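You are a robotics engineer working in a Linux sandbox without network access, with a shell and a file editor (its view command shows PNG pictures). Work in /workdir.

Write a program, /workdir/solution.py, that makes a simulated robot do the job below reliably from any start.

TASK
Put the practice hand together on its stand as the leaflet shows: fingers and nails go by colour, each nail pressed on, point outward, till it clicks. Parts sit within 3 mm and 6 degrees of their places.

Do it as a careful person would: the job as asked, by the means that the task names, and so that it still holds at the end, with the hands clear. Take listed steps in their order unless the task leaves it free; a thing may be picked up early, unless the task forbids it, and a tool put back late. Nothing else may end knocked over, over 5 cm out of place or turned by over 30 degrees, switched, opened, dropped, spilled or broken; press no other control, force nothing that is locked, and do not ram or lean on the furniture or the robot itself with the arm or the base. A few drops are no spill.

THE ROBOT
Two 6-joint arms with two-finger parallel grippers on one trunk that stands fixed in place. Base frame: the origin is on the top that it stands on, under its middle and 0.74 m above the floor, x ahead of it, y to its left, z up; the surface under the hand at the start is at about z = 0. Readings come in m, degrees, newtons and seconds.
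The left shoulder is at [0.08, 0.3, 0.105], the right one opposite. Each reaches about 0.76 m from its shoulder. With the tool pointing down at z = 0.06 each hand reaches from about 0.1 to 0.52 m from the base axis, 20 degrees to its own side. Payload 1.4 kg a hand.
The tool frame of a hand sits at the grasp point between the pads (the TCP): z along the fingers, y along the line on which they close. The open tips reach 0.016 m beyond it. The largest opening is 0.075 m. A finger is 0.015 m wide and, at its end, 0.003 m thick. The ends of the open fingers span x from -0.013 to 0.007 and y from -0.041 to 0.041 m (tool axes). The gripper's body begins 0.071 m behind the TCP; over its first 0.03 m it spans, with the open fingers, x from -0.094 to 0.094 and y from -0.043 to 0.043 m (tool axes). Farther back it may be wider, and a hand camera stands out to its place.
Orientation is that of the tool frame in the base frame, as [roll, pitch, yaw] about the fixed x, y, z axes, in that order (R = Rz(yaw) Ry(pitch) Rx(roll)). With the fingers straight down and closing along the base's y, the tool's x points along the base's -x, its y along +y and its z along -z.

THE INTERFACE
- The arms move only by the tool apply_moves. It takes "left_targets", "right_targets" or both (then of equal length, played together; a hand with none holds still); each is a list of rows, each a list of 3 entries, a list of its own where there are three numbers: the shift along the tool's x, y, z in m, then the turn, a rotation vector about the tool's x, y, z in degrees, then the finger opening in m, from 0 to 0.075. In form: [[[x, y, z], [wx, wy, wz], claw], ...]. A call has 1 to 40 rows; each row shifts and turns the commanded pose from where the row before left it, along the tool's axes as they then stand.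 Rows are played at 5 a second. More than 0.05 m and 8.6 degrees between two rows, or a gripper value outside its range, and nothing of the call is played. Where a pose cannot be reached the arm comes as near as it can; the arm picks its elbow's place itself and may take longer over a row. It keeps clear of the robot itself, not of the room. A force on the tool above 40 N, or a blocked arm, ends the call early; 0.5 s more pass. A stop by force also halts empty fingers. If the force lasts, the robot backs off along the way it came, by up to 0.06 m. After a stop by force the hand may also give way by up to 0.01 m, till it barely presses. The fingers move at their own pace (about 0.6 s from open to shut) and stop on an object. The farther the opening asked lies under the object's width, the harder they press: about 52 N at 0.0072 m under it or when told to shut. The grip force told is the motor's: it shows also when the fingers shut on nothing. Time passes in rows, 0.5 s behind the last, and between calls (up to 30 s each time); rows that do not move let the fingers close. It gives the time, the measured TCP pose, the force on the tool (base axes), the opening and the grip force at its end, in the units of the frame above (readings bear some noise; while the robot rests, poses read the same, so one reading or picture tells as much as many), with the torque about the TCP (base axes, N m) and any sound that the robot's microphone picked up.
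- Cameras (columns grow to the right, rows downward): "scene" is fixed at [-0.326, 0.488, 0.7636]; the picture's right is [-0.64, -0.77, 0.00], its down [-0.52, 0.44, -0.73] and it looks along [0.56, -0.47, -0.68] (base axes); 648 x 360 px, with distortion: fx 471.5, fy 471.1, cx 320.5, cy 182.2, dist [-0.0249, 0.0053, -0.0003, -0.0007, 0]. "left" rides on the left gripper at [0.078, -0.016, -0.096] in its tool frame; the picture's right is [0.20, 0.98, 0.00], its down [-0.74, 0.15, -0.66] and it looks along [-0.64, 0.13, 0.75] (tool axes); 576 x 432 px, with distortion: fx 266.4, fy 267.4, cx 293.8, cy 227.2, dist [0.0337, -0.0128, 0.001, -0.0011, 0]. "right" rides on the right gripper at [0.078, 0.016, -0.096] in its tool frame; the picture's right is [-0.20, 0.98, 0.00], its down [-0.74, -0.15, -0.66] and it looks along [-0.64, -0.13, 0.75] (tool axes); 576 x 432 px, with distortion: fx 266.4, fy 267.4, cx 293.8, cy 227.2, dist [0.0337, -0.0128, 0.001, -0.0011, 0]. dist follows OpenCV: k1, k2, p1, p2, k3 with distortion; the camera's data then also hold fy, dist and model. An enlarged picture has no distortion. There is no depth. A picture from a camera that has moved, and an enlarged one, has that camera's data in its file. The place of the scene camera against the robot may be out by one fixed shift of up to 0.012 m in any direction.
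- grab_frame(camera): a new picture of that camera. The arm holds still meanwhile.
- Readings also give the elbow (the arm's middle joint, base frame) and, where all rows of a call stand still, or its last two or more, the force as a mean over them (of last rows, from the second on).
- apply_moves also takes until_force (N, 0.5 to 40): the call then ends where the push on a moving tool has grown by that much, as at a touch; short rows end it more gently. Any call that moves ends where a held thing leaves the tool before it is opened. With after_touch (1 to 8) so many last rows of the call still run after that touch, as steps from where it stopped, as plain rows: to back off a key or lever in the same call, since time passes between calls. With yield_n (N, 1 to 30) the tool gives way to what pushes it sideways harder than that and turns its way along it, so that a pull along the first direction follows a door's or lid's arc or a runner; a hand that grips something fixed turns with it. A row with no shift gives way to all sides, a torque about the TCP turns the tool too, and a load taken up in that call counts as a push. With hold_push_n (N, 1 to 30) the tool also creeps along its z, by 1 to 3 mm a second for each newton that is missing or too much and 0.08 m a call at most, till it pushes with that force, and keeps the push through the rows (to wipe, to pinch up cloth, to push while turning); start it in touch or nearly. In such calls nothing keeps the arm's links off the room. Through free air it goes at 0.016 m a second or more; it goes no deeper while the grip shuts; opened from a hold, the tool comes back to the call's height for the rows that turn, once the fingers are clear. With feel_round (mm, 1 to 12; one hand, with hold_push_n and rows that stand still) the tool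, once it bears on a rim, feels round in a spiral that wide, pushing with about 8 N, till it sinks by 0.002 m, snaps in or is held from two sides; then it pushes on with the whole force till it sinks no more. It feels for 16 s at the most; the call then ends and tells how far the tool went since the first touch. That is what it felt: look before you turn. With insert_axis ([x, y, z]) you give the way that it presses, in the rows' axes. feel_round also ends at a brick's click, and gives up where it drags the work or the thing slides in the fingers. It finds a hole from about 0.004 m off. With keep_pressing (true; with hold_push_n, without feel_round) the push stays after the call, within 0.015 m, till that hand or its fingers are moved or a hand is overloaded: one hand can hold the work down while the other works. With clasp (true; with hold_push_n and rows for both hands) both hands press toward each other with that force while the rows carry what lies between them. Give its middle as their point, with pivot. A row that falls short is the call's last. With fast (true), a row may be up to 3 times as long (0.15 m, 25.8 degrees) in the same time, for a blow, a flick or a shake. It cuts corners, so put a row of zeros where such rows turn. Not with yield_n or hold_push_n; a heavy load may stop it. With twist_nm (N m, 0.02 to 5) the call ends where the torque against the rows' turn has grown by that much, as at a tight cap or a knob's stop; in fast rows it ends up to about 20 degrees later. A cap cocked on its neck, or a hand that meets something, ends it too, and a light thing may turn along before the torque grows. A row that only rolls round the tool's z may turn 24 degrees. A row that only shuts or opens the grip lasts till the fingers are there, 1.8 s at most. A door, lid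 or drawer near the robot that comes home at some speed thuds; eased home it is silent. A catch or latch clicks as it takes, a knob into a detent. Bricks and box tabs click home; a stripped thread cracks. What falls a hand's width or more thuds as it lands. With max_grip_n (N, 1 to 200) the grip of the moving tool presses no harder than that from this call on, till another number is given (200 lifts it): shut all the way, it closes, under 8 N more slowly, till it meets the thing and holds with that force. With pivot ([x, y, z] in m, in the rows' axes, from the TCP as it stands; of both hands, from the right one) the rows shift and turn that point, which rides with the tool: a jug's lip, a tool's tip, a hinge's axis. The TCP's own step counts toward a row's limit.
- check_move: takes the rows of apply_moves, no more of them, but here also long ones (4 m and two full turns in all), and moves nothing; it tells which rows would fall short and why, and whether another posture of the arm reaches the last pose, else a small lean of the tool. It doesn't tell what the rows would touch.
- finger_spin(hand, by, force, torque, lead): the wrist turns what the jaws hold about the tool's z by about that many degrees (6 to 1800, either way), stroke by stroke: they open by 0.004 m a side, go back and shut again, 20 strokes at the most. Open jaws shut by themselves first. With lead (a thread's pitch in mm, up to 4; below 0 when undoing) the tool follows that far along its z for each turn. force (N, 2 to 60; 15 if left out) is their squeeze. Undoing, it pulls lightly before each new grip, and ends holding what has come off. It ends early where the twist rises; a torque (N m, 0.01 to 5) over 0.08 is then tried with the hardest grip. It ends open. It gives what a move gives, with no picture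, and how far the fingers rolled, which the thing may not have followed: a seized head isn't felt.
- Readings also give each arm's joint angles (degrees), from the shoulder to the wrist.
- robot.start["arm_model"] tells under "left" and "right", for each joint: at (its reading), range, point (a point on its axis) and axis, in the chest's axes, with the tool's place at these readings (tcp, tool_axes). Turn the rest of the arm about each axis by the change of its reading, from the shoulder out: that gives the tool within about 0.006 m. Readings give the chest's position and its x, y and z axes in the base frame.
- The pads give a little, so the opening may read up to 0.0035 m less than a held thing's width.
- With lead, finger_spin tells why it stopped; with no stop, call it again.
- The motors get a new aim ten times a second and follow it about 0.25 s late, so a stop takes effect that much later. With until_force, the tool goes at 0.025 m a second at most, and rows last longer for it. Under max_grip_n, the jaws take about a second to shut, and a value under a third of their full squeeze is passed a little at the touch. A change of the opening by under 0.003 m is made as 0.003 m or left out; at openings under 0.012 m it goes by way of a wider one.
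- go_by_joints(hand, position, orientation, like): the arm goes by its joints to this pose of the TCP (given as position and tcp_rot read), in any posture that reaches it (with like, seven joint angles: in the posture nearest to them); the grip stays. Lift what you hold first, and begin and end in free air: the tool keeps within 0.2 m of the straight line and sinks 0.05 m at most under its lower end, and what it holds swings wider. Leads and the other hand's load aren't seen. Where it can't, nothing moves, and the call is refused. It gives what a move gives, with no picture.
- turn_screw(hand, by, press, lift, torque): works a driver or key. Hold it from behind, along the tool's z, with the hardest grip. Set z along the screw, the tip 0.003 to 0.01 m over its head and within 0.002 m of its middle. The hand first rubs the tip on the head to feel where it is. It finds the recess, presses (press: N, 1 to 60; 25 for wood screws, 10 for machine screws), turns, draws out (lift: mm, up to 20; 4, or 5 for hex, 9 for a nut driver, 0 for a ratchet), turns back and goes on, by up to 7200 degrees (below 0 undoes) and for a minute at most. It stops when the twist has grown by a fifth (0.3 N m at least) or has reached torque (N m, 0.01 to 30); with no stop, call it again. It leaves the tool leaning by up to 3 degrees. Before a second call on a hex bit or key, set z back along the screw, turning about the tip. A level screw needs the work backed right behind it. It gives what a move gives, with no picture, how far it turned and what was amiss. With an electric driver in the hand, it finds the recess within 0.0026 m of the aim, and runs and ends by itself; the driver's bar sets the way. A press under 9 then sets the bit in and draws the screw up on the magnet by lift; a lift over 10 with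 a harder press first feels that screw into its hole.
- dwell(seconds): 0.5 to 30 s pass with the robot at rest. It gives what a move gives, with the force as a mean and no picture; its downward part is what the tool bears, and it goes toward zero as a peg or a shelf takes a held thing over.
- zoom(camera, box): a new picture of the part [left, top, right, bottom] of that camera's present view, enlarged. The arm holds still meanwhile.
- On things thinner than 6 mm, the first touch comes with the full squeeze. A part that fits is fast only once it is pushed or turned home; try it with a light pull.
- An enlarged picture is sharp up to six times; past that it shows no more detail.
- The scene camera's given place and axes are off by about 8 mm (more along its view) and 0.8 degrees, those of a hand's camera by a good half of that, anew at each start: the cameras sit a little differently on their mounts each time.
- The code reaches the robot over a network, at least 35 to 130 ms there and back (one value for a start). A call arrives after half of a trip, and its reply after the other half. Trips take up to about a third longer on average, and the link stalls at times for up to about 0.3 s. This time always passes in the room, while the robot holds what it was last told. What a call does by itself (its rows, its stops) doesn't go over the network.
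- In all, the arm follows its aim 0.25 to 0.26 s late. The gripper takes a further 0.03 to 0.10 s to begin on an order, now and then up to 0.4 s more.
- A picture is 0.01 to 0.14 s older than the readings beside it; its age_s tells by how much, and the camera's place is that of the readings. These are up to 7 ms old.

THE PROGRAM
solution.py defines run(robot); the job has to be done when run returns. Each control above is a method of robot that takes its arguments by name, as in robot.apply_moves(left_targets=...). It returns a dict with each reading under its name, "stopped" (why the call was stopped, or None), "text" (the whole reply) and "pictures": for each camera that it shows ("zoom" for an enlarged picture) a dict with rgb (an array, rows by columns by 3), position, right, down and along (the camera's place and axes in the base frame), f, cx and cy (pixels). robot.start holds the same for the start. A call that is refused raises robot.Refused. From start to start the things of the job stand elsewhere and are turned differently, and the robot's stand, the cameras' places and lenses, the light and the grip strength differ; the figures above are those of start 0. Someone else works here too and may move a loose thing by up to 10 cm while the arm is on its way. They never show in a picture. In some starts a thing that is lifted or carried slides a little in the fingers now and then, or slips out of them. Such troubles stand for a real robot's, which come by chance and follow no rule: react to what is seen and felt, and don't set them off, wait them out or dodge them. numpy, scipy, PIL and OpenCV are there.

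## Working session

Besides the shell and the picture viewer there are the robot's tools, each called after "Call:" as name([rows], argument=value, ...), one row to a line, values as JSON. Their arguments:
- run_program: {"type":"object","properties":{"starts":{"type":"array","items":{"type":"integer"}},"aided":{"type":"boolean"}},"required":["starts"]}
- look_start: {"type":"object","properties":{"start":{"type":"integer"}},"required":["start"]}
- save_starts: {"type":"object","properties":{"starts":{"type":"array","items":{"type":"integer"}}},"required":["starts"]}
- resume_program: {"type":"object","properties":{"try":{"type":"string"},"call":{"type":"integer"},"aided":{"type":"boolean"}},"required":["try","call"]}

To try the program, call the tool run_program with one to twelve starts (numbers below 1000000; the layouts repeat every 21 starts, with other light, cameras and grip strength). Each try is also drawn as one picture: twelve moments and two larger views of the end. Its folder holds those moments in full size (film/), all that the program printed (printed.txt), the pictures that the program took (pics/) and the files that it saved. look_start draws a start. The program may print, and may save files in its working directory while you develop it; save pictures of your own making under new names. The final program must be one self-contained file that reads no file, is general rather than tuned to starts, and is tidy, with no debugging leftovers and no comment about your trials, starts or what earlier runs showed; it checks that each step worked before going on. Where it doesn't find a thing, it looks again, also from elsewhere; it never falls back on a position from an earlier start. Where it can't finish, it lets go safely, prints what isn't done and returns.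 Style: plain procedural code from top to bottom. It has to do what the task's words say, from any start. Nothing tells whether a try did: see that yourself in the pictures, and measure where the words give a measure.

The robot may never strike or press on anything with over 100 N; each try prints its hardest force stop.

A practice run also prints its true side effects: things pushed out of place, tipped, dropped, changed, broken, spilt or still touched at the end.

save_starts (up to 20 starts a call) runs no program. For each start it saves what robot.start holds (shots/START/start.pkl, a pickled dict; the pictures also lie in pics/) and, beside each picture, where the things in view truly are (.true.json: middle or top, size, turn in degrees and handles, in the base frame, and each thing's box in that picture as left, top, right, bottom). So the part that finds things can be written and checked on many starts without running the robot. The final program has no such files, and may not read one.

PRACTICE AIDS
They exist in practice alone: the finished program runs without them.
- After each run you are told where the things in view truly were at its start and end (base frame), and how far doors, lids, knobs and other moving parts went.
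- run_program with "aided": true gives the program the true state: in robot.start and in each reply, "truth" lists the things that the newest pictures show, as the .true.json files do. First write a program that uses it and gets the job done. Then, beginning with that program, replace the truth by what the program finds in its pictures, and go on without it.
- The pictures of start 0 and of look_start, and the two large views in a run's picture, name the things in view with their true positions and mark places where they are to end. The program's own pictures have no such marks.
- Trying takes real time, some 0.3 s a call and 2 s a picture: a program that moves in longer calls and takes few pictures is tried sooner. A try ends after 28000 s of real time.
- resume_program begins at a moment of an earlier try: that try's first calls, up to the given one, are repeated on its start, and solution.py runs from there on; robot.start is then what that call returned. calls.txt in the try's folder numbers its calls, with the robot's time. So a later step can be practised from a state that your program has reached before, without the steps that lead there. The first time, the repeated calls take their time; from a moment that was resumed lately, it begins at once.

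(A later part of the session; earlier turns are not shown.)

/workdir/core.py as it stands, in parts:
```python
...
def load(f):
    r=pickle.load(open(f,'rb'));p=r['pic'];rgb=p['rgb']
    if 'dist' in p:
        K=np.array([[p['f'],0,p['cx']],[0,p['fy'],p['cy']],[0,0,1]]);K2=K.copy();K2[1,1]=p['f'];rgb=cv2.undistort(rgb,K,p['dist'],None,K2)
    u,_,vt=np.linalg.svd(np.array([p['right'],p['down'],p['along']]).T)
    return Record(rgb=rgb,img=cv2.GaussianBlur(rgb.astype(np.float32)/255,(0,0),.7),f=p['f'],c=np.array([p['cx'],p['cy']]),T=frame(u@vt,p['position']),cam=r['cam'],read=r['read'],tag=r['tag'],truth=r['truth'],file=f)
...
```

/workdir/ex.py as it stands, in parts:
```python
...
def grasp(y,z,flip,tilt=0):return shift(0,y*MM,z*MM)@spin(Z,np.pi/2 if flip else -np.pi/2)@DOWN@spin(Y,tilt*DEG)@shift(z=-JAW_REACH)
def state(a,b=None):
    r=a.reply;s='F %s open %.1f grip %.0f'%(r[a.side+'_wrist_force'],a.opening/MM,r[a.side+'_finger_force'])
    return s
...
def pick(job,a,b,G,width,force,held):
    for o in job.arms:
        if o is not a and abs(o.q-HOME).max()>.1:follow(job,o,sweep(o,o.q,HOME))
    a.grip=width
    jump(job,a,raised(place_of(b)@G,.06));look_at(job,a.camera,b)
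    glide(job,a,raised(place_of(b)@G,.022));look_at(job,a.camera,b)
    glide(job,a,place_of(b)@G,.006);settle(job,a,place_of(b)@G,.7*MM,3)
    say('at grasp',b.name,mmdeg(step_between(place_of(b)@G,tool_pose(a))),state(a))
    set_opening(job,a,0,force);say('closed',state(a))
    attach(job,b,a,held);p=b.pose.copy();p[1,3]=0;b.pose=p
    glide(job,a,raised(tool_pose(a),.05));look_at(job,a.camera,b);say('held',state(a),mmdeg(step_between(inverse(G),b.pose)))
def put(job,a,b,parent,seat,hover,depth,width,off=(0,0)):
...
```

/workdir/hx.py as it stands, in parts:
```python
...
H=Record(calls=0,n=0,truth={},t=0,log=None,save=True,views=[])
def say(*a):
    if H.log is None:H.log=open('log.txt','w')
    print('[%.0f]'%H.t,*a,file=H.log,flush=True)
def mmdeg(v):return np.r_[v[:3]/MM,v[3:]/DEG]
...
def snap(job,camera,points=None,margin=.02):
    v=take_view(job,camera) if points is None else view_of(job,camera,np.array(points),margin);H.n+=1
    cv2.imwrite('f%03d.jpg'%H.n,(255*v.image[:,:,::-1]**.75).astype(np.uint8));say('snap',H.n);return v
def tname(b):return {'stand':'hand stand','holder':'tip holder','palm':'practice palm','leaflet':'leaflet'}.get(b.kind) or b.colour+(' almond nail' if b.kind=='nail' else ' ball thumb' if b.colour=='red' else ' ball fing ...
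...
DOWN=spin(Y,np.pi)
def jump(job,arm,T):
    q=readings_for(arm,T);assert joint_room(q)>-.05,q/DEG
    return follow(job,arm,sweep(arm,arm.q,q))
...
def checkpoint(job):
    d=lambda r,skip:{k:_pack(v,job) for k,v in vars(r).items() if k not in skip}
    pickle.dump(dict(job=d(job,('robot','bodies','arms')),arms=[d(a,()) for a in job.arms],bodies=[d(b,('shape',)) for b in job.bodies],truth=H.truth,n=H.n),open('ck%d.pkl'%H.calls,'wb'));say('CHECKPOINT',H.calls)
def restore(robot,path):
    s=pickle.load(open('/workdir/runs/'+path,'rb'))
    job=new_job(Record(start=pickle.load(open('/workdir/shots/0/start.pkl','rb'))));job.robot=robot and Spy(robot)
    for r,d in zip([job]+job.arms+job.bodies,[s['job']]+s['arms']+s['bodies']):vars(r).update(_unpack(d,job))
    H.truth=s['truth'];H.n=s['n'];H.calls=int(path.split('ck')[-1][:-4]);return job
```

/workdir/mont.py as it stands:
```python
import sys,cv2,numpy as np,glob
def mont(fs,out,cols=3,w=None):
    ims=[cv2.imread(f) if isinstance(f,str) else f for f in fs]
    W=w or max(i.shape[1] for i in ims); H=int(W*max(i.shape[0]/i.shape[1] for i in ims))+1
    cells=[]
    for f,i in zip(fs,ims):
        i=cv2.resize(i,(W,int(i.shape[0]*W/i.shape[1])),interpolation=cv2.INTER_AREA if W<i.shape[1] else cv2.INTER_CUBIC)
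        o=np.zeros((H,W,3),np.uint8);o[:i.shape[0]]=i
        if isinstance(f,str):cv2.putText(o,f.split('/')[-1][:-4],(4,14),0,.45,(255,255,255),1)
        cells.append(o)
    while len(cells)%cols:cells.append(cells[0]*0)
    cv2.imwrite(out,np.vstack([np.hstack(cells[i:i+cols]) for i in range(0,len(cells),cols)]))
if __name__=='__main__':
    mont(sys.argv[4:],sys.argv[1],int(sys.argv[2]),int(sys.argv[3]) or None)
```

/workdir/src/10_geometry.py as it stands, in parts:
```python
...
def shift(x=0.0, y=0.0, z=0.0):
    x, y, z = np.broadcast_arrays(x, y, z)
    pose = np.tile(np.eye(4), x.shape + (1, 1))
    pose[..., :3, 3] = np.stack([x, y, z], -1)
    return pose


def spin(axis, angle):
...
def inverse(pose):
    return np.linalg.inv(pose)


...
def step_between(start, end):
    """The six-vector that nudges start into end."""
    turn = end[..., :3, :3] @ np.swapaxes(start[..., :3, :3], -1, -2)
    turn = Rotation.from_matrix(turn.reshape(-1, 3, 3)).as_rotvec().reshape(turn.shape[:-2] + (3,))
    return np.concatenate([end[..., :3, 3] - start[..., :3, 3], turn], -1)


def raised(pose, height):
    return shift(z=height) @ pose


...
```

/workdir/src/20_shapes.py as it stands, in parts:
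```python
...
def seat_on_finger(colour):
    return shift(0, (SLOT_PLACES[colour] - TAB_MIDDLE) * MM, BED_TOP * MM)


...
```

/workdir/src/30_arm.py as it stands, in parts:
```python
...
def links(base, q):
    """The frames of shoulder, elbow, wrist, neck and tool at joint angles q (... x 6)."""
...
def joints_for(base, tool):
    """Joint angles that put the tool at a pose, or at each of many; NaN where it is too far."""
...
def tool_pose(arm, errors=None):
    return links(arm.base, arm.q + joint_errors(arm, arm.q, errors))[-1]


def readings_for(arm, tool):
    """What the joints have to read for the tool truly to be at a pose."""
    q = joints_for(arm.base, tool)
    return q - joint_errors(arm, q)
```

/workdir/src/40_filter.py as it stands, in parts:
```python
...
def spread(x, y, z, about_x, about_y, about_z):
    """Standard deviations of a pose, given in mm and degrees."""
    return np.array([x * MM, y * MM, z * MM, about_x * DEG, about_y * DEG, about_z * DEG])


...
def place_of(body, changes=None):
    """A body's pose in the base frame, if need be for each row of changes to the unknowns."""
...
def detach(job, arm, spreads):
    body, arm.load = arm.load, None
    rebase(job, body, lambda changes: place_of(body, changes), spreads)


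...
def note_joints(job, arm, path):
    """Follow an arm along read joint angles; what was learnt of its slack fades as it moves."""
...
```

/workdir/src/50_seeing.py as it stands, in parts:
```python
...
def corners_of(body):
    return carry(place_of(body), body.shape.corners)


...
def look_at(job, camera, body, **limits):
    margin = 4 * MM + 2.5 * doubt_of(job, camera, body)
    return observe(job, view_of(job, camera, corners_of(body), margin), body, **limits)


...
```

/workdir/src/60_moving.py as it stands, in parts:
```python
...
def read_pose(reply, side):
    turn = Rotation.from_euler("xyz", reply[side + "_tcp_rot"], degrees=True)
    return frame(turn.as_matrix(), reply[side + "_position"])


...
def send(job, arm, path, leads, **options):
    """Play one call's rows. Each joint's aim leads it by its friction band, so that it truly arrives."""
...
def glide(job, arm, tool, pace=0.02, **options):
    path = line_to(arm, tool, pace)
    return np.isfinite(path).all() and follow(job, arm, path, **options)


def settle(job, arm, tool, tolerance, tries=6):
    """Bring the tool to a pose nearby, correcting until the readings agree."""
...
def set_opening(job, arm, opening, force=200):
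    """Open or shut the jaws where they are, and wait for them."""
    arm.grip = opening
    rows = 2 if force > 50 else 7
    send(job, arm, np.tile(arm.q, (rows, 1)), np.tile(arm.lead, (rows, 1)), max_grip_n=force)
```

```bash
cd /workdir && cut -c1-260 runs/018_start19/log.txt; python3 mont.py /tmp/m.png 4 440 $(ls runs/018_start19/f*.jpg | head -20)
```

```text
[229] nail [0. 0. 0. 0. 0. 0.]
[232] fit 59 left red nail match 0.93 n 67 surprise 1.4 [ 0.54 -0.28 -1.05  0.65  2.97  0.87]
[233] fit 60 left red nail match 0.97 n 70 surprise 2.2 [-0.52 -0.21 -1.16  1.37 -0.2   0.36]
[237] at grasp red nail [ 0.21 -0.01 -0.34 -0.06 -0.11  0.07] F [0.7, -1.6, 1.1] open 28.6 grip 0
[240] closed F [0.7, 0.4, 0.2] open 14.6 grip 10
[241] fit 61 left red nail match 0.85 n 39 surprise 1.0 [-0.39  0.   -0.22 -1.05 -1.42 -2.4 ]
[241] held F [-0.5, 0.6, -1.5] open 14.6 grip 10 [ 0.07  0.02 -1.04  1.97 -1.46  1.58]
[241] CHECKPOINT 233
[244] fit 62 left red finger match 0.94 n 62 surprise 2.1 [ 0.01 -2.24 -1.26 -0.25 -0.42 -0.07]
[245] fit 63 left red nail match 0.76 n 35 surprise 1.2 [-0.26 -0.3   0.13 -1.12  0.25  0.6 ]
[245] fit 64 left red finger match 0.86 n 18 surprise 0.9 [ 0.29 -0.51 -0.04 -0.19 -0.08  0.01]
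[247] fit 65 left red finger match 0.76 n 13 surprise 1.2 [ 0.23 -0.4  -0.07 -0.09 -0.18  0.11]
[247] hover red nail [ 0.11 -0.15  8.85 -0.29 -0.06 -0.12]
[252] hover [-0.34  0.39  9.88  0.06  0.1  -0.19] F [0.6, -0.2, -0.8] open 14.6 grip 11
[253]  down [-1.74 -0.11  7.98 -0.12  0.11  0.46] F [-0.1, 0.1, 0.7] open 14.6 grip 10
[254]  down [-0.62  0.49  5.99  0.07  0.12  0.23] F [0.3, 0.2, 2.2] open 14.6 grip 11
[255]  down [-0.64  0.22  4.81  0.06  0.32 -0.2 ] F [0.9, 0.0, 3.2] open 14.6 grip 10
[256]  down [-0.73  0.4   4.3   0.07  0.23  0.2 ] F [0.9, 1.0, 6.3] open 14.6 grip 10
[256] fit 66 left red nail match 0.80 n 36 surprise 0.6 [-0.06 -0.12  0.18 -0.65 -0.3   0.34]
[258] fit 67 left red nail match 0.90 n 65 surprise 1.9 [ 0.38 -1.13  3.44  0.76 -0.62  0.56]
[258] put red nail [-0.16  1.33  5.3  -0.5   0.64  1.28] {'name': 'red almond nail', 'centre': [0.294, 0.089, 0.027], 'size': [0.016, 0.028, 0.012], 'yaw': 149.0, 'tilt': 5, 'foot_top_z': [0.019, 0.034]}
[258] CHECKPOINT 256
[262] snap 68
[263] press 0 [ 1.07 -0.59  5.51 -0.06 -0.13  0.21] F [1.6, -0.2, 2.0] open 0.0 grip 39 [0.295, 0.089, 0.027] 10
[264] press 1 [ 2.29 -1.27  5.01 -0.22 -0.38  0.25] F [0.1, -0.3, 4.5] open 0.0 grip 39 [0.296, 0.088, 0.027] 17
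[264] press 2 [ 2.87 -1.96  4.72 -0.41 -0.49  0.25] F [0.4, 0.6, 6.7] open 0.0 grip 39 [0.296, 0.088, 0.026] 20
[265] press 3 [ 2.92 -2.16  4.27 -0.7  -0.78  0.22] F [0.0, 1.4, 10.0] open 0.0 grip 39 [0.296, 0.088, 0.026] 22
[266] press 4 [ 3.01 -2.62  4.07 -0.84 -0.81  0.17] F [-0.4, 0.8, 9.5] open 0.0 grip 39 [0.296, 0.088, 0.026] 23
[267] press 5 [ 3.08 -3.03  4.18 -0.98 -0.84  0.2 ] F [0.4, 2.3, 12.0] open 0.0 grip 39 [0.296, 0.087, 0.026] 25
[268] press 6 [ 3.32 -3.23  3.91 -1.13 -1.09  0.15] F [0.8, 2.5, 15.0] open 0.0 grip 39 [0.297, 0.087, 0.026] 26
[268] press 7 [ 3.36 -3.58  3.74 -1.32 -1.21  0.25] F [-0.9, 3.1, 17.1] open 0.0 grip 38 [0.297, 0.087, 0.026] 27
[269] press 8 [ 3.17 -4.    3.59 -1.79 -1.39  0.23] F [-0.1, 2.9, 16.3] open 0.0 grip 39 [0.297, 0.087, 0.026] 27
[270] press 9 [ 3.57 -4.08  3.12 -2.23 -1.35  0.44] F [0.6, 4.3, 19.4] open 0.0 grip 40 [0.297, 0.087, 0.026] 28
[270] press 10 [ 3.72 -4.19  3.06 -2.39 -1.6   0.47] F [-0.1, 4.9, 21.9] open 0.0 grip 39 [0.297, 0.087, 0.026] 29
[271] press 11 [ 4.04 -4.37  2.86 -2.53 -1.63  0.36] F [-0.9, 4.3, 22.6] open 0.0 grip 38 [0.298, 0.086, 0.026] 30
[271] snap 69
[274] fit 70 left red nail match 0.92 n 66 surprise 4.6 [ 2.8  -2.6   1.21 -0.86 -0.64  1.22]
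[274] nail [-1.64  1.83  6.2  -0.15  1.29  2.11] {'name': 'red almond nail', 'centre': [0.296, 0.087, 0.027], 'size': [0.016, 0.028, 0.012], 'yaw': 152.0, 'tilt': 11, 'foot_top_z': [0.018, 0.035]}
[274] nail [0. 0. 0. 0. 0. 0.]
[280] fit 71 left blue nail match 0.85 n 61 surprise 3.2 [-1.69  1.52 -3.78  4.16 -0.44  1.09]
[281] fit 72 left blue nail match 1.00 n 72 surprise 2.7 [ 0.18  0.06 -2.13  0.35 -0.39  0.22]
[285] at grasp blue nail [-0.03 -0.4  -2.51  0.16 -0.23 -0.06] F [-1.1, 0.2, 0.5] open 27.6 grip 0
[288] closed F [-0.7, 0.4, -0.1] open 14.6 grip 10
```

View /tmp/m.png

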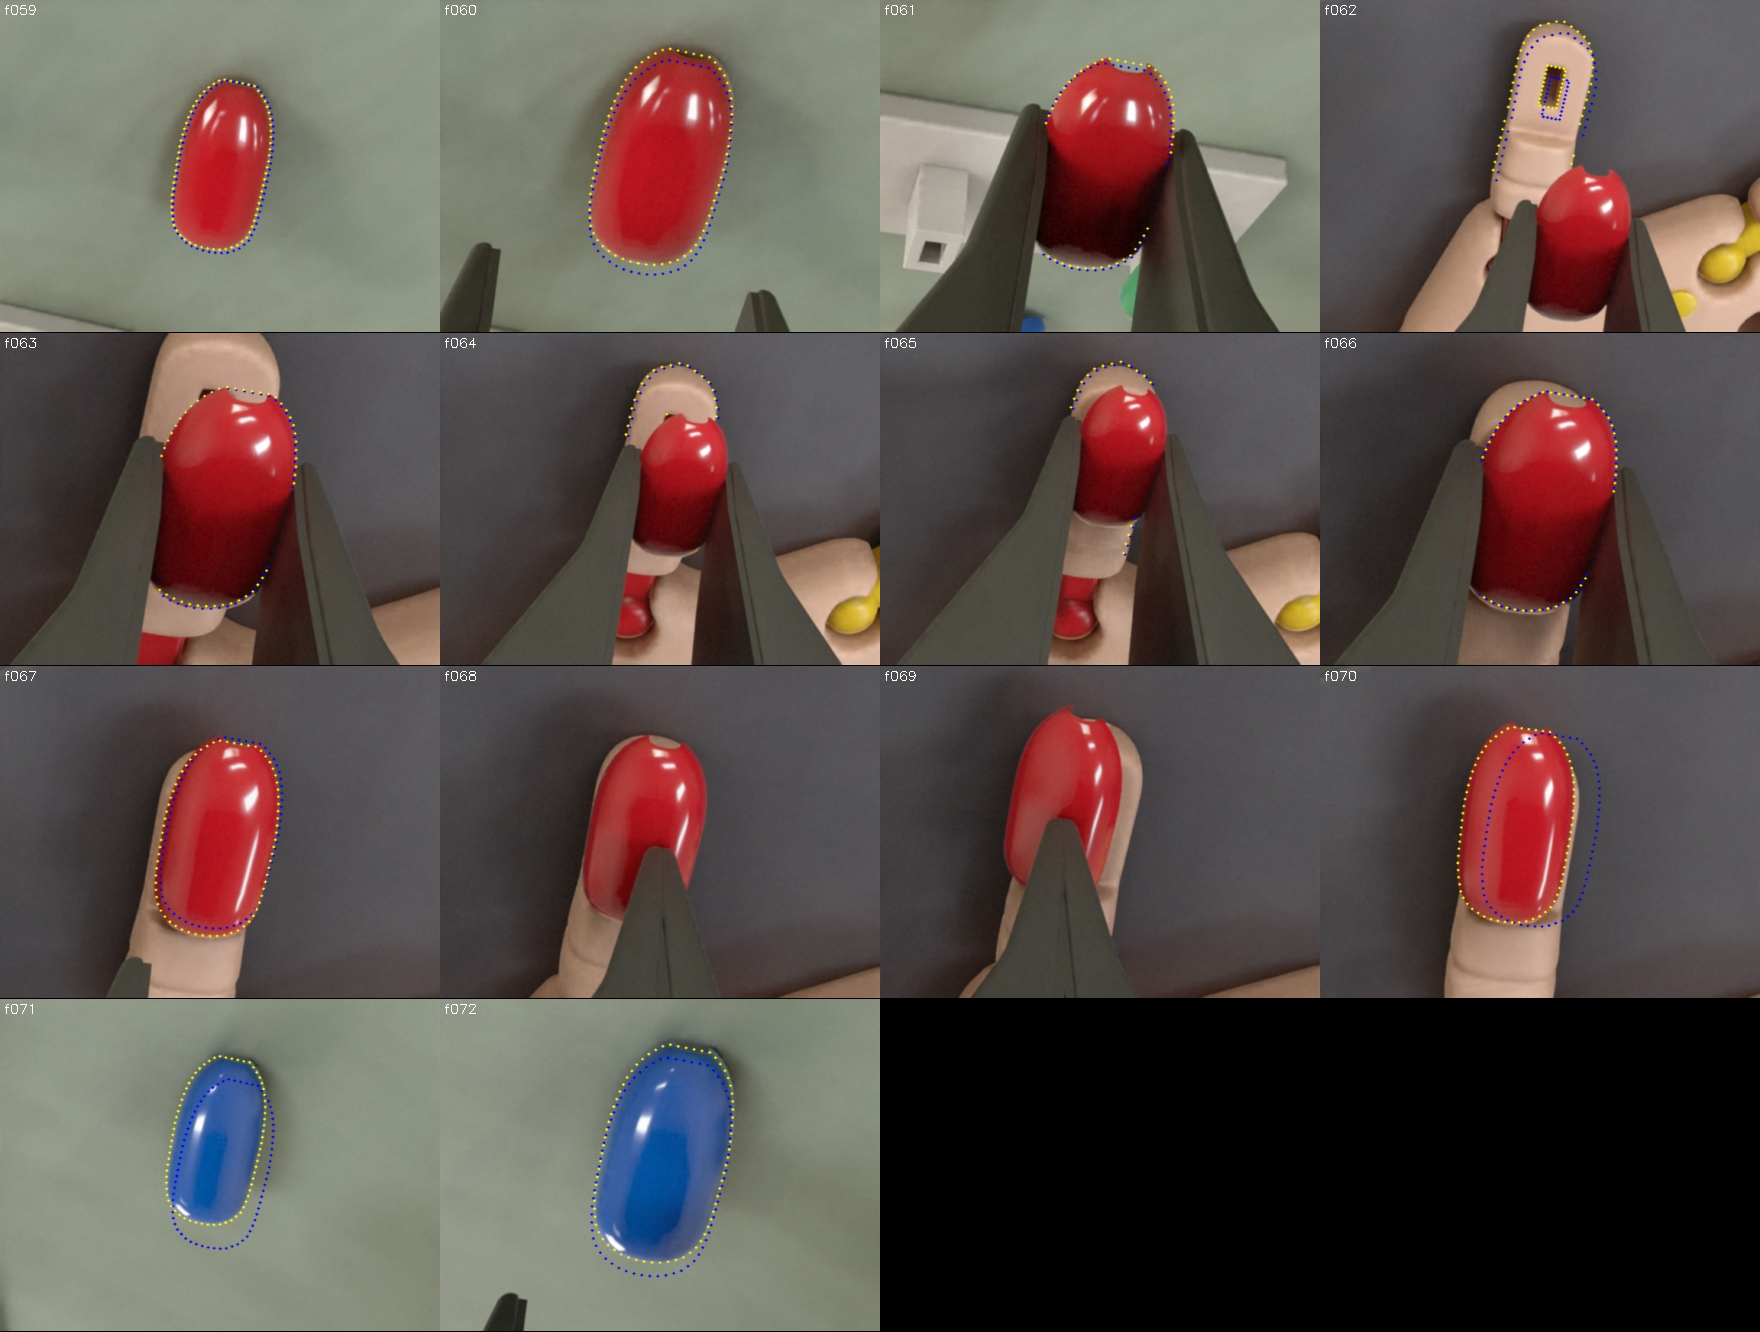

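```bash
cd /workdir && head -3 runs/018_start19/calls.txt && tail -3 runs/018_start19/calls.txt && grep -n "241\." runs/018_start19/calls.txt; cat > solution.py <<'E'
import sys; sys.path.insert(0,'/workdir')
from ex import *
def run(robot):
    job=restore(robot,'017_start19/ck222.pkl');L,R=job.arms;H.save=2
    for f,n,a,G,force in ((0,0,L,grasp(-3,-1,0,0),200),(1,3,L,grasp(-3,-2,0,-5),30)):
        f=job.fingers[f];n=job.nails[n];seat=seat_on_finger(f.colour)
        pick(job,a,n,G,.028,force,spread(1,.3,1,3,4,3));checkpoint(job)
        aim=lambda h:raised(place_of(f)@seat@inverse(n.pose),h)
        err=lambda:mmdeg(step_between(np.eye(4),inverse(place_of(f)@seat)@place_of(n)))
        jump(job,a,aim(.05));look_at(job,a.camera,f,least_match=.5)
        glide(job,a,aim(.02));look_at(job,a.camera,f);look_at(job,a.camera,n)
        glide(job,a,aim(.008),.004);settle(job,a,aim(.008),.4*MM,4);say('hover',err(),state(a));checkpoint(job)
        r=job.robot.apply_moves(**{a.side+'_targets':[[[0,0,0],[0,0,0],0]]*5},hold_push_n=20,feel_round=3,insert_axis=(inverse(tool_pose(a))[:3,:3]@[0,0,-1]).tolist());a.reply=r
        say(r['text'][:1500],list(r))
        note_joints(job,a,[joints_for(a.base,read_pose(r,a.side))]);a.lead*=0;say('felt',err(),state(a),H.truth[tname(n)])
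        snap(job,a.camera,corners_of(n),.01);say(H.truth[tname(n)],H.truth[tname(f)])
        set_opening(job,a,.024);detach(job,a,spread(1,1,2,2,2,2));glide(job,a,raised(tool_pose(a),.05))
        look_at(job,a.camera,f);look_at(job,a.camera,n);say('put',err(),H.truth[tname(n)])
E
python3 - <<'E'
s=open('/workdir/ex.py').read()
s=s.replace("glide(job,a,raised(tool_pose(a),.05));look_at(job,a.camera,b);say('held'","glide(job,a,raised(tool_pose(a),.04));look_at(job,a.camera,b);say('held'")
open('/workdir/ex.py','w').write(s)
E
python3 - <<'E'
import sys;sys.path.insert(0,'/workdir')
from ex import *
job=restore(None,'017_start19/ck222.pkl');L=job.arms[0]
for t in (-12,-5,0,5,12):print(t,[readings_for(L,raised(T@grasp(-3,-2,0,t),h))/DEG for T in (place_of(job.nails[3]),place_of(job.fingers[1])@seat_on_finger('yellow')) for h in (0,.05)])
E
```

```text
1 2.0 s apply_moves
2 3.4 s apply_moves
3 3.4 s zoom
286 285.1 s apply_moves
287 288.0 s apply_moves
288 289.3 s apply_moves
-12 [array([-40.55,  44.35,  68.42,  44.67,  28.98,  50.08]), array([-40.55,  43.18,  59.05,  55.21,  28.98,  50.08]), array([-45.51,  -8.72, 131.88,  51.32,  -8.72, -63.76]), array([-45.51, -11.37, 122.35,  63.5 ,  -8.72, -63.76])]
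-5 [array([-42.61,  48.84,  58.22,  54.41,  22.88,  50.12]), array([-42.61,  49.3 ,  46.  ,  66.16,  22.88,  50.12]), array([-40.63,  -5.23, 129.39,  53.27,  -2.13, -59.17]), array([-40.63,  -8.05, 120.12,  65.36,  -2.13, -59.17])]
0 [array([-44.06,  53.16,  49.17,  62.03,  18.61,  49.86]), array([-44.06,  56.29,  31.79,  76.27,  18.61,  49.86]), array([-37.49,  -2.29, 127.45,  54.97,   2.22, -56.01]), array([-37.49,  -5.28, 118.45,  66.98,   2.22, -56.01])]
5 [array([-45.47,  59.27,  36.85,  71.19,  14.44,  49.39]), array([-45.47,    nan,    nan,    nan,    nan,  49.39]), array([-34.64,   0.98, 125.4 ,  56.92,   6.26, -52.92]), array([-34.64,  -2.23, 116.72,  68.82,   6.26, -52.92])]
12 [array([-47.38,    nan,    nan,    nan,    nan,  48.44]), array([-47.38,    nan,    nan,    nan,    nan,  48.44]), array([-31.13,   5.98, 122.36,  60.02,  11.39, -48.66]), array([-31.13,   2.42, 114.23,  71.73,  11.39, -48.66])]
```

Call:
resume_program(try="017_start19", call=222, aided=true)

```text
start 19: the program ran to its end; ended at 312 s after 53 calls; force stops 0; side effects: none; picture: runs/019_start19/film.png
truly, at the start (base frame, m): hand stand middle [0.288, 0.171, 0.015], turned 88.0 degrees; practice palm middle [0.299, 0.395, 0.011], turned 114.0 degrees; red ball thumb middle [0.144, -0.15, 0.008], turned -74.0 degrees; yellow ball finger middle [0.303, -0.005, 0.008], turned -71.0 degrees; green ball finger middle [0.264, -0.318, 0.008], turned 0.0 degrees; blue ball finger middle [0.172, -0.007, 0.008], turned 72.0 degrees; purple ball finger middle [0.237, -0.184, 0.008], turned 124.0 degrees; red almond nail middle [0.266, -0.104, 0.006], turned 94.0 degrees; yellow almond nail middle [0.358, -0.319, 0.006], turned 8.0 degrees; green almond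 nail middle [0.343, -0.063, 0.02], turned 90.0 degrees; blue almond nail middle [0.418, -0.084, 0.006], turned -7.0 degrees; purple almond nail middle [0.245, -0.238, 0.006], turned 53.0 degrees; tip holder middle [0.347, -0.155, 0.01], turned 90.0 degrees; leaflet middle [0.598, 0.039, 0.133], turned -77.0 degrees; tall glass middle [0.69, -0.449, 0.075], turned -90.0 degrees
truly, at the end (base frame, m): hand stand middle [0.288, 0.171, 0.015], turned 88.0 degrees; practice palm middle [0.33, 0.17, 0.023], turned 86.0 degrees; red ball thumb middle [0.305, 0.112, 0.02], turned 143.0 degrees; yellow ball finger middle [0.236, 0.141, 0.02], turned 103.0 degrees; green ball finger middle [0.264, -0.318, 0.008], turned 0.0 degrees; blue ball finger middle [0.235, 0.204, 0.02], turned 73.0 degrees; purple ball finger middle [0.237, -0.184, 0.008], turned 124.0 degrees; red almond nail middle [0.29, 0.093, 0.026], turned 142.0 degrees; yellow almond nail middle [0.358, -0.319, 0.006], turned 8.0 degrees; green almond nail middle [0.343, -0.063, 0.02], turned 90.0 degrees; blue almond nail middle [0.202, 0.134, 0.025], turned 103.0 degrees; purple almond nail middle [0.245, -0.238, 0.006], turned 53.0 degrees; tip holder middle [0.347, -0.155, 0.01], turned 90.0 degrees; leaflet middle [0.598, 0.039, 0.133], turned -77.0 degrees
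```

```bash
cd /workdir && cut -c1-420 runs/019_start19/log.txt | grep -v "^right\|^chest"; python3 mont.py /tmp/m.png 4 400 $(ls runs/019_start19/f*.jpg | sed -n '3p;5,9p;12p;14,18p')
```

```text
[232] fit 59 left red nail match 0.99 n 71 surprise 1.7 [ 0.48 -0.25 -1.04  0.56  4.19  0.96]
[233] fit 60 left red nail match 0.97 n 70 surprise 2.0 [-0.65 -0.27 -0.92  1.6  -0.12  0.48]
[237] at grasp red nail [ 0.63 -0.24 -2.18  0.17  0.03  0.06] F [2.1, -2.1, 0.6] open 28.6 grip 0
[238] closed F [0.5, -1.6, -0.6] open 14.1 grip 50
[239] fit 61 left red nail match 0.75 n 33 surprise 1.4 [-0.14  0.36 -1.04 -2.88  1.7  -0.58]
[239] held F [-0.8, 1.1, -0.5] open 14.1 grip 50 [-0.21  0.31 -1.32  3.06  1.72 -0.26]
[239] CHECKPOINT 233
[241] fit 62 left red finger match 0.91 n 62 surprise 2.0 [-0.16 -2.08 -1.18 -0.24 -0.52  0.01]
[242] fit 63 left red finger match 0.95 n 53 surprise 2.0 [ 0.16 -0.88 -0.5  -0.34 -0.28 -0.01]
[242] fit 64 left red nail match 0.73 n 32 surprise 0.6 [-0.05 -0.1   0.1  -0.2  -0.26  0.49]
[248] hover [-0.96  1.46  8.44  0.34  0.24  0.34] F [1.7, -0.8, 0.4] open 13.9 grip 50
[248] CHECKPOINT 243
[265] TEXT the left tool went since the first touch: [-0.0015, 0.0019, -0.0022]
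[265] t: 265.1
left_position: [0.2948, 0.0945, 0.0368]
left_tcp_rot: [178.2, -2.5, -122.6]
left_wrist_force: [1.3, 1.2, 10.2]
left_mean force: [-0.1, 0.37, 8.89]
left_wrist_torque: [0.04, -0.01, -0.03]
left_opening: 0.0139
left_finger_force: 49.8
left_joint angles: [31.7, 13.0, 0.0, 111.0, 57.8, 87.5, 89.1]
left_elbow: [0.127, 0.2579, 0.3621]
left joints allow a turn about the tool's z of: [220.0, -20.0]
the left tool went since the first touch: [-0.0015, 0.0019, -0.0022]
[265] felt [ 0.59  2.08  2.17  2.76  3.02 -0.16] F [1.3, 1.2, 10.2] open 13.9 grip 50 {'name': 'red almond nail', 'centre': [0.293, 0.09, 0.026], 'size': [0.016, 0.028, 0.012], 'yaw': 147.0, 'tilt': 4, 'foot_top_z': [0.019, 0.032]}
[265] snap 65
[265] {'name': 'red almond nail', 'centre': [0.293, 0.09, 0.026], 'size': [0.016, 0.028, 0.012], 'yaw': 147.0, 'tilt': 4, 'foot_top_z': [0.019, 0.032]} {'name': 'red ball thumb', 'centre': [0.306, 0.111, 0.02], 'size': [0.019, 0.063, 0.016], 'yaw': 148.0, 'tilt': 0, 'foot_top_z': [0.012, 0.028]}
[268] fit 66 left red finger match 0.11 n 7 surprise 0.9 [ 0.65 -0.2   0.16 -0.04 -0.07  0.05]
[268] fit 67 left red nail match 0.76 n 52 surprise 4.7 [ 0.5  -0.48  8.52  1.4  -0.74 -5.06]
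[268] put [ 5.06 -1.    1.72  0.3   1.66 -5.1 ] {'name': 'red almond nail', 'centre': [0.289, 0.093, 0.026], 'size': [0.016, 0.028, 0.012], 'yaw': 142.0, 'tilt': 4, 'foot_top_z': [0.019, 0.033]}
[273] fit 68 left blue nail match 0.96 n 69 surprise 3.2 [-2.1   1.56 -3.83  4.18 -0.53  0.9 ]
[275] fit 69 left blue nail match 0.94 n 68 surprise 2.4 [ 0.31 -0.22 -1.96 -0.45 -0.04  0.07]
[278] at grasp blue nail [ 0.73 -0.16 -1.65 -0.01 -0.07  0.08] F [1.3, -2.0, 0.0] open 27.9 grip 0
[281] closed F [1.7, -1.6, -0.3] open 14.6 grip 27
[282] fit 70 left blue nail match 0.76 n 34 surprise 1.2 [ 0.09  0.43 -0.59 -2.54  2.47 -1.57]
[282] held F [1.0, -0.6, 1.1] open 14.6 grip 28 [-0.77  0.04 -1.03  2.58 -3.    0.62]
[282] CHECKPOINT 260
[286] fit 71 left yellow finger match 0.97 n 65 surprise 0.7 [-0.15 -0.52  0.3   0.1   0.46 -0.05]
[288] fit 72 left yellow finger match 0.91 n 31 surprise 1.6 [-0.09 -0.4  -0.13 -0.13 -0.2   0.07]
[288] fit 73 left blue nail match 0.87 n 40 surprise 1.5 [-0.16 -0.06  0.05 -0.09  0.66 -0.08]
[291] hover [-0.34  0.49  8.43 -0.05  0.22  0.07] F [-0.5, -0.5, -0.7] open 14.6 grip 27
[291] CHECKPOINT 269
[309] TEXT the left tool went since the first touch: [-0.0003, -0.0001, -0.0029]
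[309] t: 309.0
left_position: [0.2058, 0.1331, 0.037]
left_tcp_rot: [-178.0, 0.2, -160.1]
left_wrist_force: [-1.0, -1.2, 6.0]
left_mean force: [0.83, 0.43, 8.48]
left_wrist_torque: [-0.08, -0.03, -0.03]
left_opening: 0.0144
left_finger_force: 26.9
left_joint angles: [38.4, -4.6, 0.0, 129.6, 53.3, 89.1, 58.4]
left_elbow: [0.0591, 0.3011, 0.3681]
left joints allow a turn about the tool's z of: [190.0, -60.0]
the left tool went since the first touch: [-0.0003, -0.0001, -0.0029]
[309] felt [1.27 0.28 0.76 0.14 3.54 0.31] F [-1.0, -1.2, 6.0] open 14.6 grip 27 {'name': 'blue almond nail', 'centre': [0.204, 0.128, 0.025], 'size': [0.016, 0.028, 0.012], 'yaw': 109.0, 'tilt': 7, 'foot_top_z': [0.018, 0.032]}
[309] snap 74
[309] {'name': 'blue almond nail', 'centre': [0.204, 0.128, 0.025], 'size': [0.016, 0.028, 0.012], 'yaw': 109.0, 'tilt': 7, 'foot_top_z': [0.018, 0.032]} {'name': 'yellow ball finger', 'centre': [0.236, 0.138, 0.02], 'size': [0.017, 0.083, 0.016], 'yaw': 109.0, 'tilt': 0, 'foot_top_z': [0.012, 0.028]}
[311] fit 75 left yellow finger match 0.16 n 5 surprise 2.1 [-0.62  1.46 -0.75  0.03  0.21  0.14]
[311] fit 76 left blue nail match 0.94 n 63 surprise 3.7 [-0.82  2.51  1.73 -0.81 -1.07 -5.76]
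[311] put [ 6.24  0.28  2.18 -0.19  3.86 -5.13] {'name': 'blue almond nail', 'centre': [0.202, 0.134, 0.025], 'size': [0.016, 0.028, 0.012], 'yaw': 103.0, 'tilt': 6, 'foot_top_z': [0.018, 0.032]}
```

View /tmp/m.png

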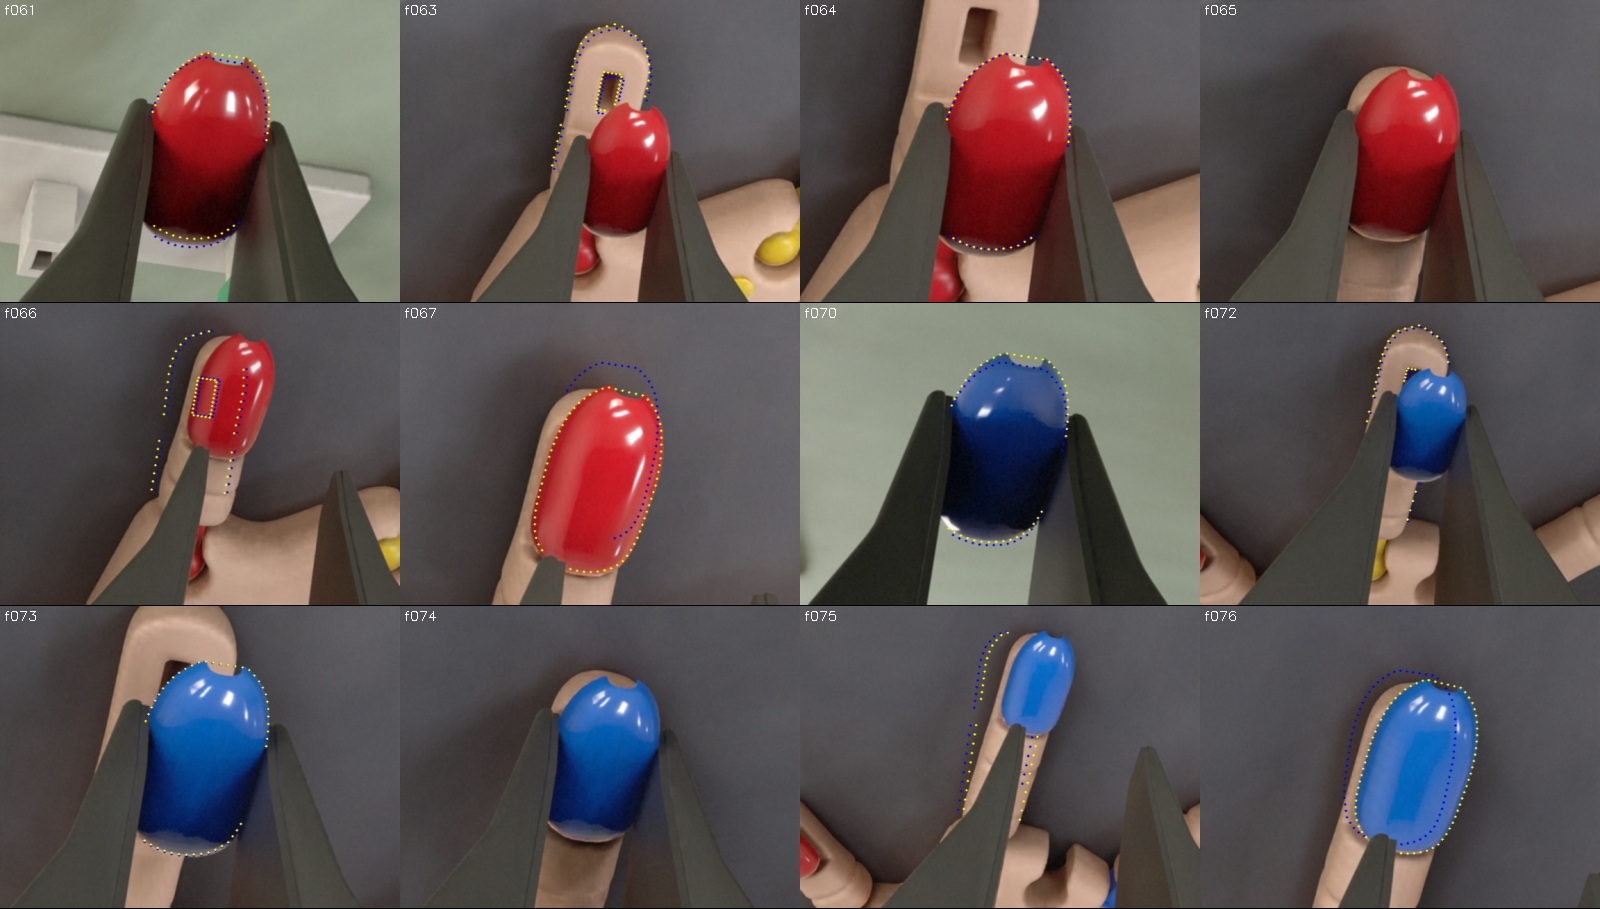

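```bash
cd /workdir && cat > solution.py <<'E'
import sys; sys.path.insert(0,'/workdir')
from ex import *
def jac(a,q):
    T=links(a.base,q+np.vstack([np.zeros(6),1e-6*np.eye(6)]))[-1];return step_between(T[0],T[1:]).T/1e-6
def run(robot):
    job=restore(robot,'017_start19/ck222.pkl');L,R=job.arms;a=L
    set_opening(job,a,0);data=[]
    for p,yaw,tilt in (((.3,.42),0,0),((.45,.35),40,20),((.28,.5),-60,-20)):
        T=shift(*p,.02)@spin(Z,yaw*DEG)@spin(Y,-tilt*DEG)@DOWN
        jump(job,a,raised(tool_pose(a),.03));jump(job,a,raised(T,.06));glide(job,a,T);q0=a.q.copy();J=jac(a,q0)
        kp=np.array([80,80,80,20,10,10])
        for F in ([0,0,-6],[0,0,-12],[0,0,-18],[0,0,-24],[5,0,-24],[0,5,-24],[-5,0,-24],[0,-5,-24],[0,0,-24],[0,0,-18],[0,0,-12],[0,0,-6],[0,0,0]):
            tip=tool_pose(a)[:3,2]*JAW_REACH
            lead=J.T@np.r_[F,np.cross(tip,F)]/kp
            send(job,a,np.array([q0]*3),np.array([lead]*3))
            r=a.reply;w=np.r_[r['left_mean force'] if 'left_mean force' in r else r['left_wrist_force'],r['left_wrist_torque']];tau=-jac(a,a.q).T@w
            say(F,'w',w,'lead',a.lead/DEG,'tau',tau,'moved',mmdeg(J@(a.q-q0)));data.append((a.lead,tau,w,a.q,q0))
    pickle.dump(data,open('data.pkl','wb'))
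E
```

```text
(no output)
```

Call:
resume_program(try="017_start19", call=222, aided=true)

```text
start 19: the program ran to its end; ended at 290 s after 49 calls; force stops 0; side effects: none; picture: runs/020_start19/film.png
truly, at the start (base frame, m): hand stand middle [0.288, 0.171, 0.015], turned 88.0 degrees; practice palm middle [0.299, 0.395, 0.011], turned 114.0 degrees; red ball thumb middle [0.144, -0.15, 0.008], turned -74.0 degrees; yellow ball finger middle [0.303, -0.005, 0.008], turned -71.0 degrees; green ball finger middle [0.264, -0.318, 0.008], turned 0.0 degrees; blue ball finger middle [0.172, -0.007, 0.008], turned 72.0 degrees; purple ball finger middle [0.237, -0.184, 0.008], turned 124.0 degrees; red almond nail middle [0.266, -0.104, 0.006], turned 94.0 degrees; yellow almond nail middle [0.358, -0.319, 0.006], turned 8.0 degrees; green almond nail middle [0.343, -0.063, 0.02], turned 90.0 degrees; blue almond nail middle [0.418, -0.084, 0.006], turned -7.0 degrees; purple almond nail middle [0.245, -0.238, 0.006], turned 53.0 degrees; tip holder middle [0.347, -0.155, 0.01], turned 90.0 degrees; leaflet middle [0.598, 0.039, 0.133], turned -77.0 degrees; tall glass middle [0.69, -0.449, 0.075], turned -90.0 degrees
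truly, at the end (base frame, m): hand stand middle [0.288, 0.171, 0.015], turned 88.0 degrees; practice palm middle [0.33, 0.17, 0.023], turned 86.0 degrees; red ball thumb middle [0.306, 0.111, 0.02], turned 149.0 degrees; yellow ball finger middle [0.237, 0.139, 0.02], turned 108.0 degrees; green ball finger middle [0.264, -0.318, 0.008], turned 0.0 degrees; blue ball finger middle [0.235, 0.204, 0.02], turned 73.0 degrees; purple ball finger middle [0.237, -0.184, 0.008], turned 124.0 degrees; red almond nail middle [0.266, -0.104, 0.006], turned 94.0 degrees; yellow almond nail middle [0.358, -0.319, 0.006], turned 8.0 degrees; green almond nail middle [0.343, -0.063, 0.02], turned 90.0 degrees; blue almond nail middle [0.418, -0.084, 0.006], turned -7.0 degrees; purple almond nail middle [0.245, -0.238, 0.006], turned 53.0 degrees; tip holder middle [0.347, -0.155, 0.01], turned 90.0 degrees
```

```bash
cd /workdir && cut -c1-250 runs/020_start19/log.txt | head -28; python3 - <<'E'
import pickle,numpy as np
np.set_printoptions(precision=2,suppress=True)
d=pickle.load(open('/workdir/runs/020_start19/data.pkl','rb'))
L=np.array([x[0] for x in d]);T=np.array([x[1] for x in d])
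for j in range(6):
    A=np.c_[L[:,j],np.ones(len(L))];c=np.linalg.lstsq(A,T[:,j],rcond=None)[0];print(j,c,'res',np.std(A@c-T[:,j]),'range',T[:,j].min(),T[:,j].max())
E
```

```text
[235] [0, 0, -6] w [-0.2  -0.14  0.71  0.01  0.    0.01] lead [-0.27  0.59  0.6  -0.61  0.33 -0.17] tau [-0.    0.16  0.05 -0.08  0.01  0.02] moved [-1.59 -0.19 -2.81 -0.5   0.4   0.1 ]
[236] [0, 0, -12] w [-0.37 -0.21  4.82  0.01  0.02  0.01] lead [-0.25  1.3   0.59 -0.51  0.67 -0.26] tau [-0.01  1.1   0.72 -0.33  0.09  0.02] moved [-3.   -1.74 -7.66 -0.9   0.6   0.01]
[238] [0, 0, -18] w [ 0.15 -0.17  9.59  0.05  0.04 -0.01] lead [-0.25  2.32  1.36 -1.16  1.29 -0.26] tau [ 0.07  2.29  1.76 -0.44  0.19  0.  ] moved [-2.99 -1.73 -7.97 -0.9   0.6   0.01]
[239] [0, 0, -24] w [ 0.39  0.16 14.84  0.02  0.03 -0.01] lead [-0.21  3.23  2.32 -2.02  1.86 -0.23] tau [ 0.02  3.58  2.83 -0.6   0.28 -0.01] moved [-2.79 -2.04 -7.97 -1.    0.69  0.01]
[240] [5, 0, -24] w [-3.77  0.57 13.78  0.08  0.08 -0.01] lead [-0.47  2.43  1.65 -5.72  3.88 -0.26] tau [-0.57  2.99  1.33 -1.46  0.67 -0.02] moved [-1.68 -2.64 -8.15 -1.2   0.99 -0.19]
[241] [0, 5, -24] w [ 2.59 -3.75 13.15 -0.03  0.07 -0.01] lead [ 0.44  2.67  2.26 -4.   -2.45  0.86] tau [ 1.19  3.16  2.58 -0.51 -0.51  0.16] moved [-3.69 -0.03 -7.76 -0.8   1.3   0.01]
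[242] [-5, 0, -24] w [ 5.03  0.98 16.9   0.02  0.   -0.01] lead [ 0.11  3.18  3.79  0.55 -0.07 -0.22] tau [ 0.39  4.48  4.76  0.37  0.12 -0.04] moved [-4.9  -1.92 -7.92 -1.21  1.49  0.12]
[243] [0, -5, -24] w [ 0.5   5.06 16.27  0.13  0.05 -0.02] lead [-0.93  3.07  3.13 -1.    6.14 -1.58] tau [-1.09  4.13  3.81 -0.17  1.13 -0.22] moved [-2.39 -3.84 -8.1  -1.6   0.89 -0.19]
[245] [0, 0, -24] w [ 1.86  0.21 14.24  0.07  0.05  0.01] lead [-0.33  3.01  2.58 -2.37  1.65 -0.35] tau [ 0.17  3.56  3.18 -0.26  0.22  0.02] moved [-3.   -2.03 -7.88 -1.3   0.9   0.01]
[246] [0, 0, -18] w [ 1.78  0.69  9.87  0.06  0.04 -0.01] lead [-0.4   2.09  1.71 -1.58  1.09 -0.41] tau [ 0.07  2.53  2.44 -0.02  0.22 -0.03] moved [-3.11 -1.53 -7.57 -1.2   0.8   0.01]
[247] [0, 0, -12] w [ 0.8  -0.71  4.99  0.05 -0.01  0.03] lead [-0.46  1.02  1.   -0.95  0.47 -0.46] tau [ 0.23  1.27  1.09 -0.1  -0.04  0.07] moved [-3.02 -1.13 -7.26 -1.2   0.8   0.01]
[248] [0, 0, -6] w [ 0.79  0.18 -0.12 -0.01 -0.01  0.01] lead [-0.41  0.01  0.21 -0.35 -0.02 -0.41] tau [ 0.04  0.05  0.26  0.2  -0.04  0.  ] moved [-3.33 -1.14 -6.86 -1.1   0.9   0.01]
[249] [0, 0, 0] w [ 0.18  0.21 -0.99 -0.01 -0.02 -0.01] lead [-0.39 -0.36 -0.13 -0.3  -0.31 -0.48] tau [-0.02 -0.2  -0.08  0.12 -0.01 -0.02] moved [-2.8   0.12 -1.82 -0.6   0.6  -0.09]
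[255] [0, 0, -6] w [ 0.78 -0.38  1.23  0.02  0.03  0.03] lead [-0.09  0.37  0.74  0.02  0.13 -0.13] tau [ 0.15  0.49  0.54  0.18 -0.04  0.05] moved [ -7.05  -0.87 -10.69  -0.48   2.34  -0.11]
[256] [0, 0, -12] w [ 0.52  0.26  9.79 -0.04  0.04  0.  ] lead [ 0.02  1.92  1.94  0.59  0.56 -0.1 ] tau [-0.07  3.57  2.69  0.33  0.08 -0.  ] moved [ -7.33  -1.58 -11.11  -0.47   2.47  -0.18]
[257] [0, 0, -18] w [-0.43  0.05 15.03  0.01 -0.03 -0.01] lead [ 0.02  3.92  2.35  1.98  0.81 -0.16] tau [-0.03  5.46  3.81  0.32  0.14 -0.03] moved [ -8.1   -2.08 -11.9   -0.56   2.14  -0.28]
[258] [0, 0, -24] w [-0.79  0.24 19.52 -0.04 -0.01 -0.02] lead [ 0.05  5.53  3.43  2.67  1.16 -0.12] tau [-0.11  7.03  4.84  0.32  0.17 -0.05] moved [ -8.57  -2.48 -12.43  -0.63   2.22  -0.28]
[259] [5, 0, -24] w [-3.97  0.63 19.22 -0.02  0.07  0.01] lead [-0.15  4.55  3.33 -1.94  1.7  -0.96] tau [-0.44  6.58  3.61 -0.57  0.32 -0.15] moved [ -7.3   -2.68 -12.04  -0.8    2.72  -0.32]
[260] [0, 5, -24] w [-0.06 -4.23 20.69 -0.14  0.01  0.01] lead [ 1.22  5.11  3.92  1.61 -3.37  0.8 ] tau [ 1.59  7.44  5.16  0.34 -0.63  0.15] moved [ -8.79   1.05 -12.25  -0.05   2.7    0.1 ]
[262] [-5, 0, -24] w [ 1.65  0.21 20.67  0.02 -0.05  0.07] lead [0.03 5.45 4.89 5.19 0.64 0.5 ] tau [-0.07  7.63  5.88  0.87  0.21  0.08] moved [-12.71  -0.93 -14.58  -0.6    3.53  -0.2 ]
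[263] [0, -5, -24] w [-0.65  5.06 20.77  0.11 -0.01  0.03] lead [-1.21  5.55  3.52  3.13  6.1  -1.18] tau [-1.99  7.56  5.39  0.52  1.12 -0.2 ] moved [ -8.25  -4.1  -12.73  -0.83   2.17  -0.55]
[264] [0, 0, -24] w [-1.39 -0.12 18.91  0.01 -0.04  0.01] lead [ 0.07  5.35  3.67  2.46  1.22 -0.27] tau [-0.03  6.78  4.49  0.17  0.17 -0.04] moved [ -8.47  -2.29 -12.64  -0.54   2.41  -0.41]
[265] [0, 0, -18] w [-0.76  0.18 12.12 -0.02 -0.01 -0.05] lead [ 0.09  3.86  2.47  1.82  0.97 -0.17] tau [-0.06  4.35  2.92  0.14  0.12 -0.08] moved [ -8.2   -2.09 -11.81  -0.42   2.26  -0.31]
[266] [0, 0, -12] w [-0.36 -0.41  7.86  0.02  0.05  0.  ] lead [-0.01  2.07  1.77  0.73  0.58 -0.24] tau [ 0.14  2.78  1.87  0.05  0.03 -0.02] moved [ -7.64  -1.28 -10.9   -0.41   2.4   -0.27]
[267] [0, 0, -6] w [-1.79  0.04  0.99  0.02 -0.03 -0.01] lead [ 0.12  0.42  0.7   0.04  0.24 -0.23] tau [-0.09  0.23 -0.3  -0.38  0.06 -0.06] moved [ -6.95  -1.9  -10.48  -0.34   2.32  -0.37]
[268] [0, 0, 0] w [ 0.4   0.02 -0.92  0.01  0.02 -0.02] lead [-0.09 -1.02 -0.02 -0.31 -0.13 -0.3 ] tau [ 0.03 -0.32 -0.13  0.05 -0.01 -0.01] moved [-3.04  0.11 -6.95 -0.19  1.4  -0.23]
[276] [0, 0, -6] w [ 0.33 -0.37  6.24 -0.03 -0.05  0.02] lead [-0.04  1.14  0.41 -0.17  2.31 -0.07] tau [ 0.12  1.61  1.31 -0.06  0.48  0.03] moved [-0.7  -3.37 -3.44 -1.23 -0.28  0.03]
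[277] [0, 0, -12] w [ 0.69  0.29 12.03 -0.05 -0.02  0.04] lead [-0.03  2.17  1.28 -0.57  5.62 -0.01] tau [ 0.03  3.08  2.61 -0.09  1.08  0.02] moved [-0.6  -3.97 -3.95 -1.45 -0.3   0.07]
0 [69.21  0.06] res 0.32040685009774506 range -1.9857640033963524 1.5938148773555827
1 [76.56 -0.06] res 0.4287510628344489 range -0.3239033750364158 7.632126787206172
2 [72.85  0.22] res 0.6298981994971884 range -0.29986253875959407 5.876211983290139
3 [10.85 -0.02] res 0.18489760710509606 range -1.4647912197188637 0.8698800888551053
4 [10.08 -0.01] res 0.074599563525865 range -0.6294654338458601 2.9312214795720473
5 [8.86 0.02] res 0.03783286469312157 range -0.22078604031162183 0.19547294626929182
```

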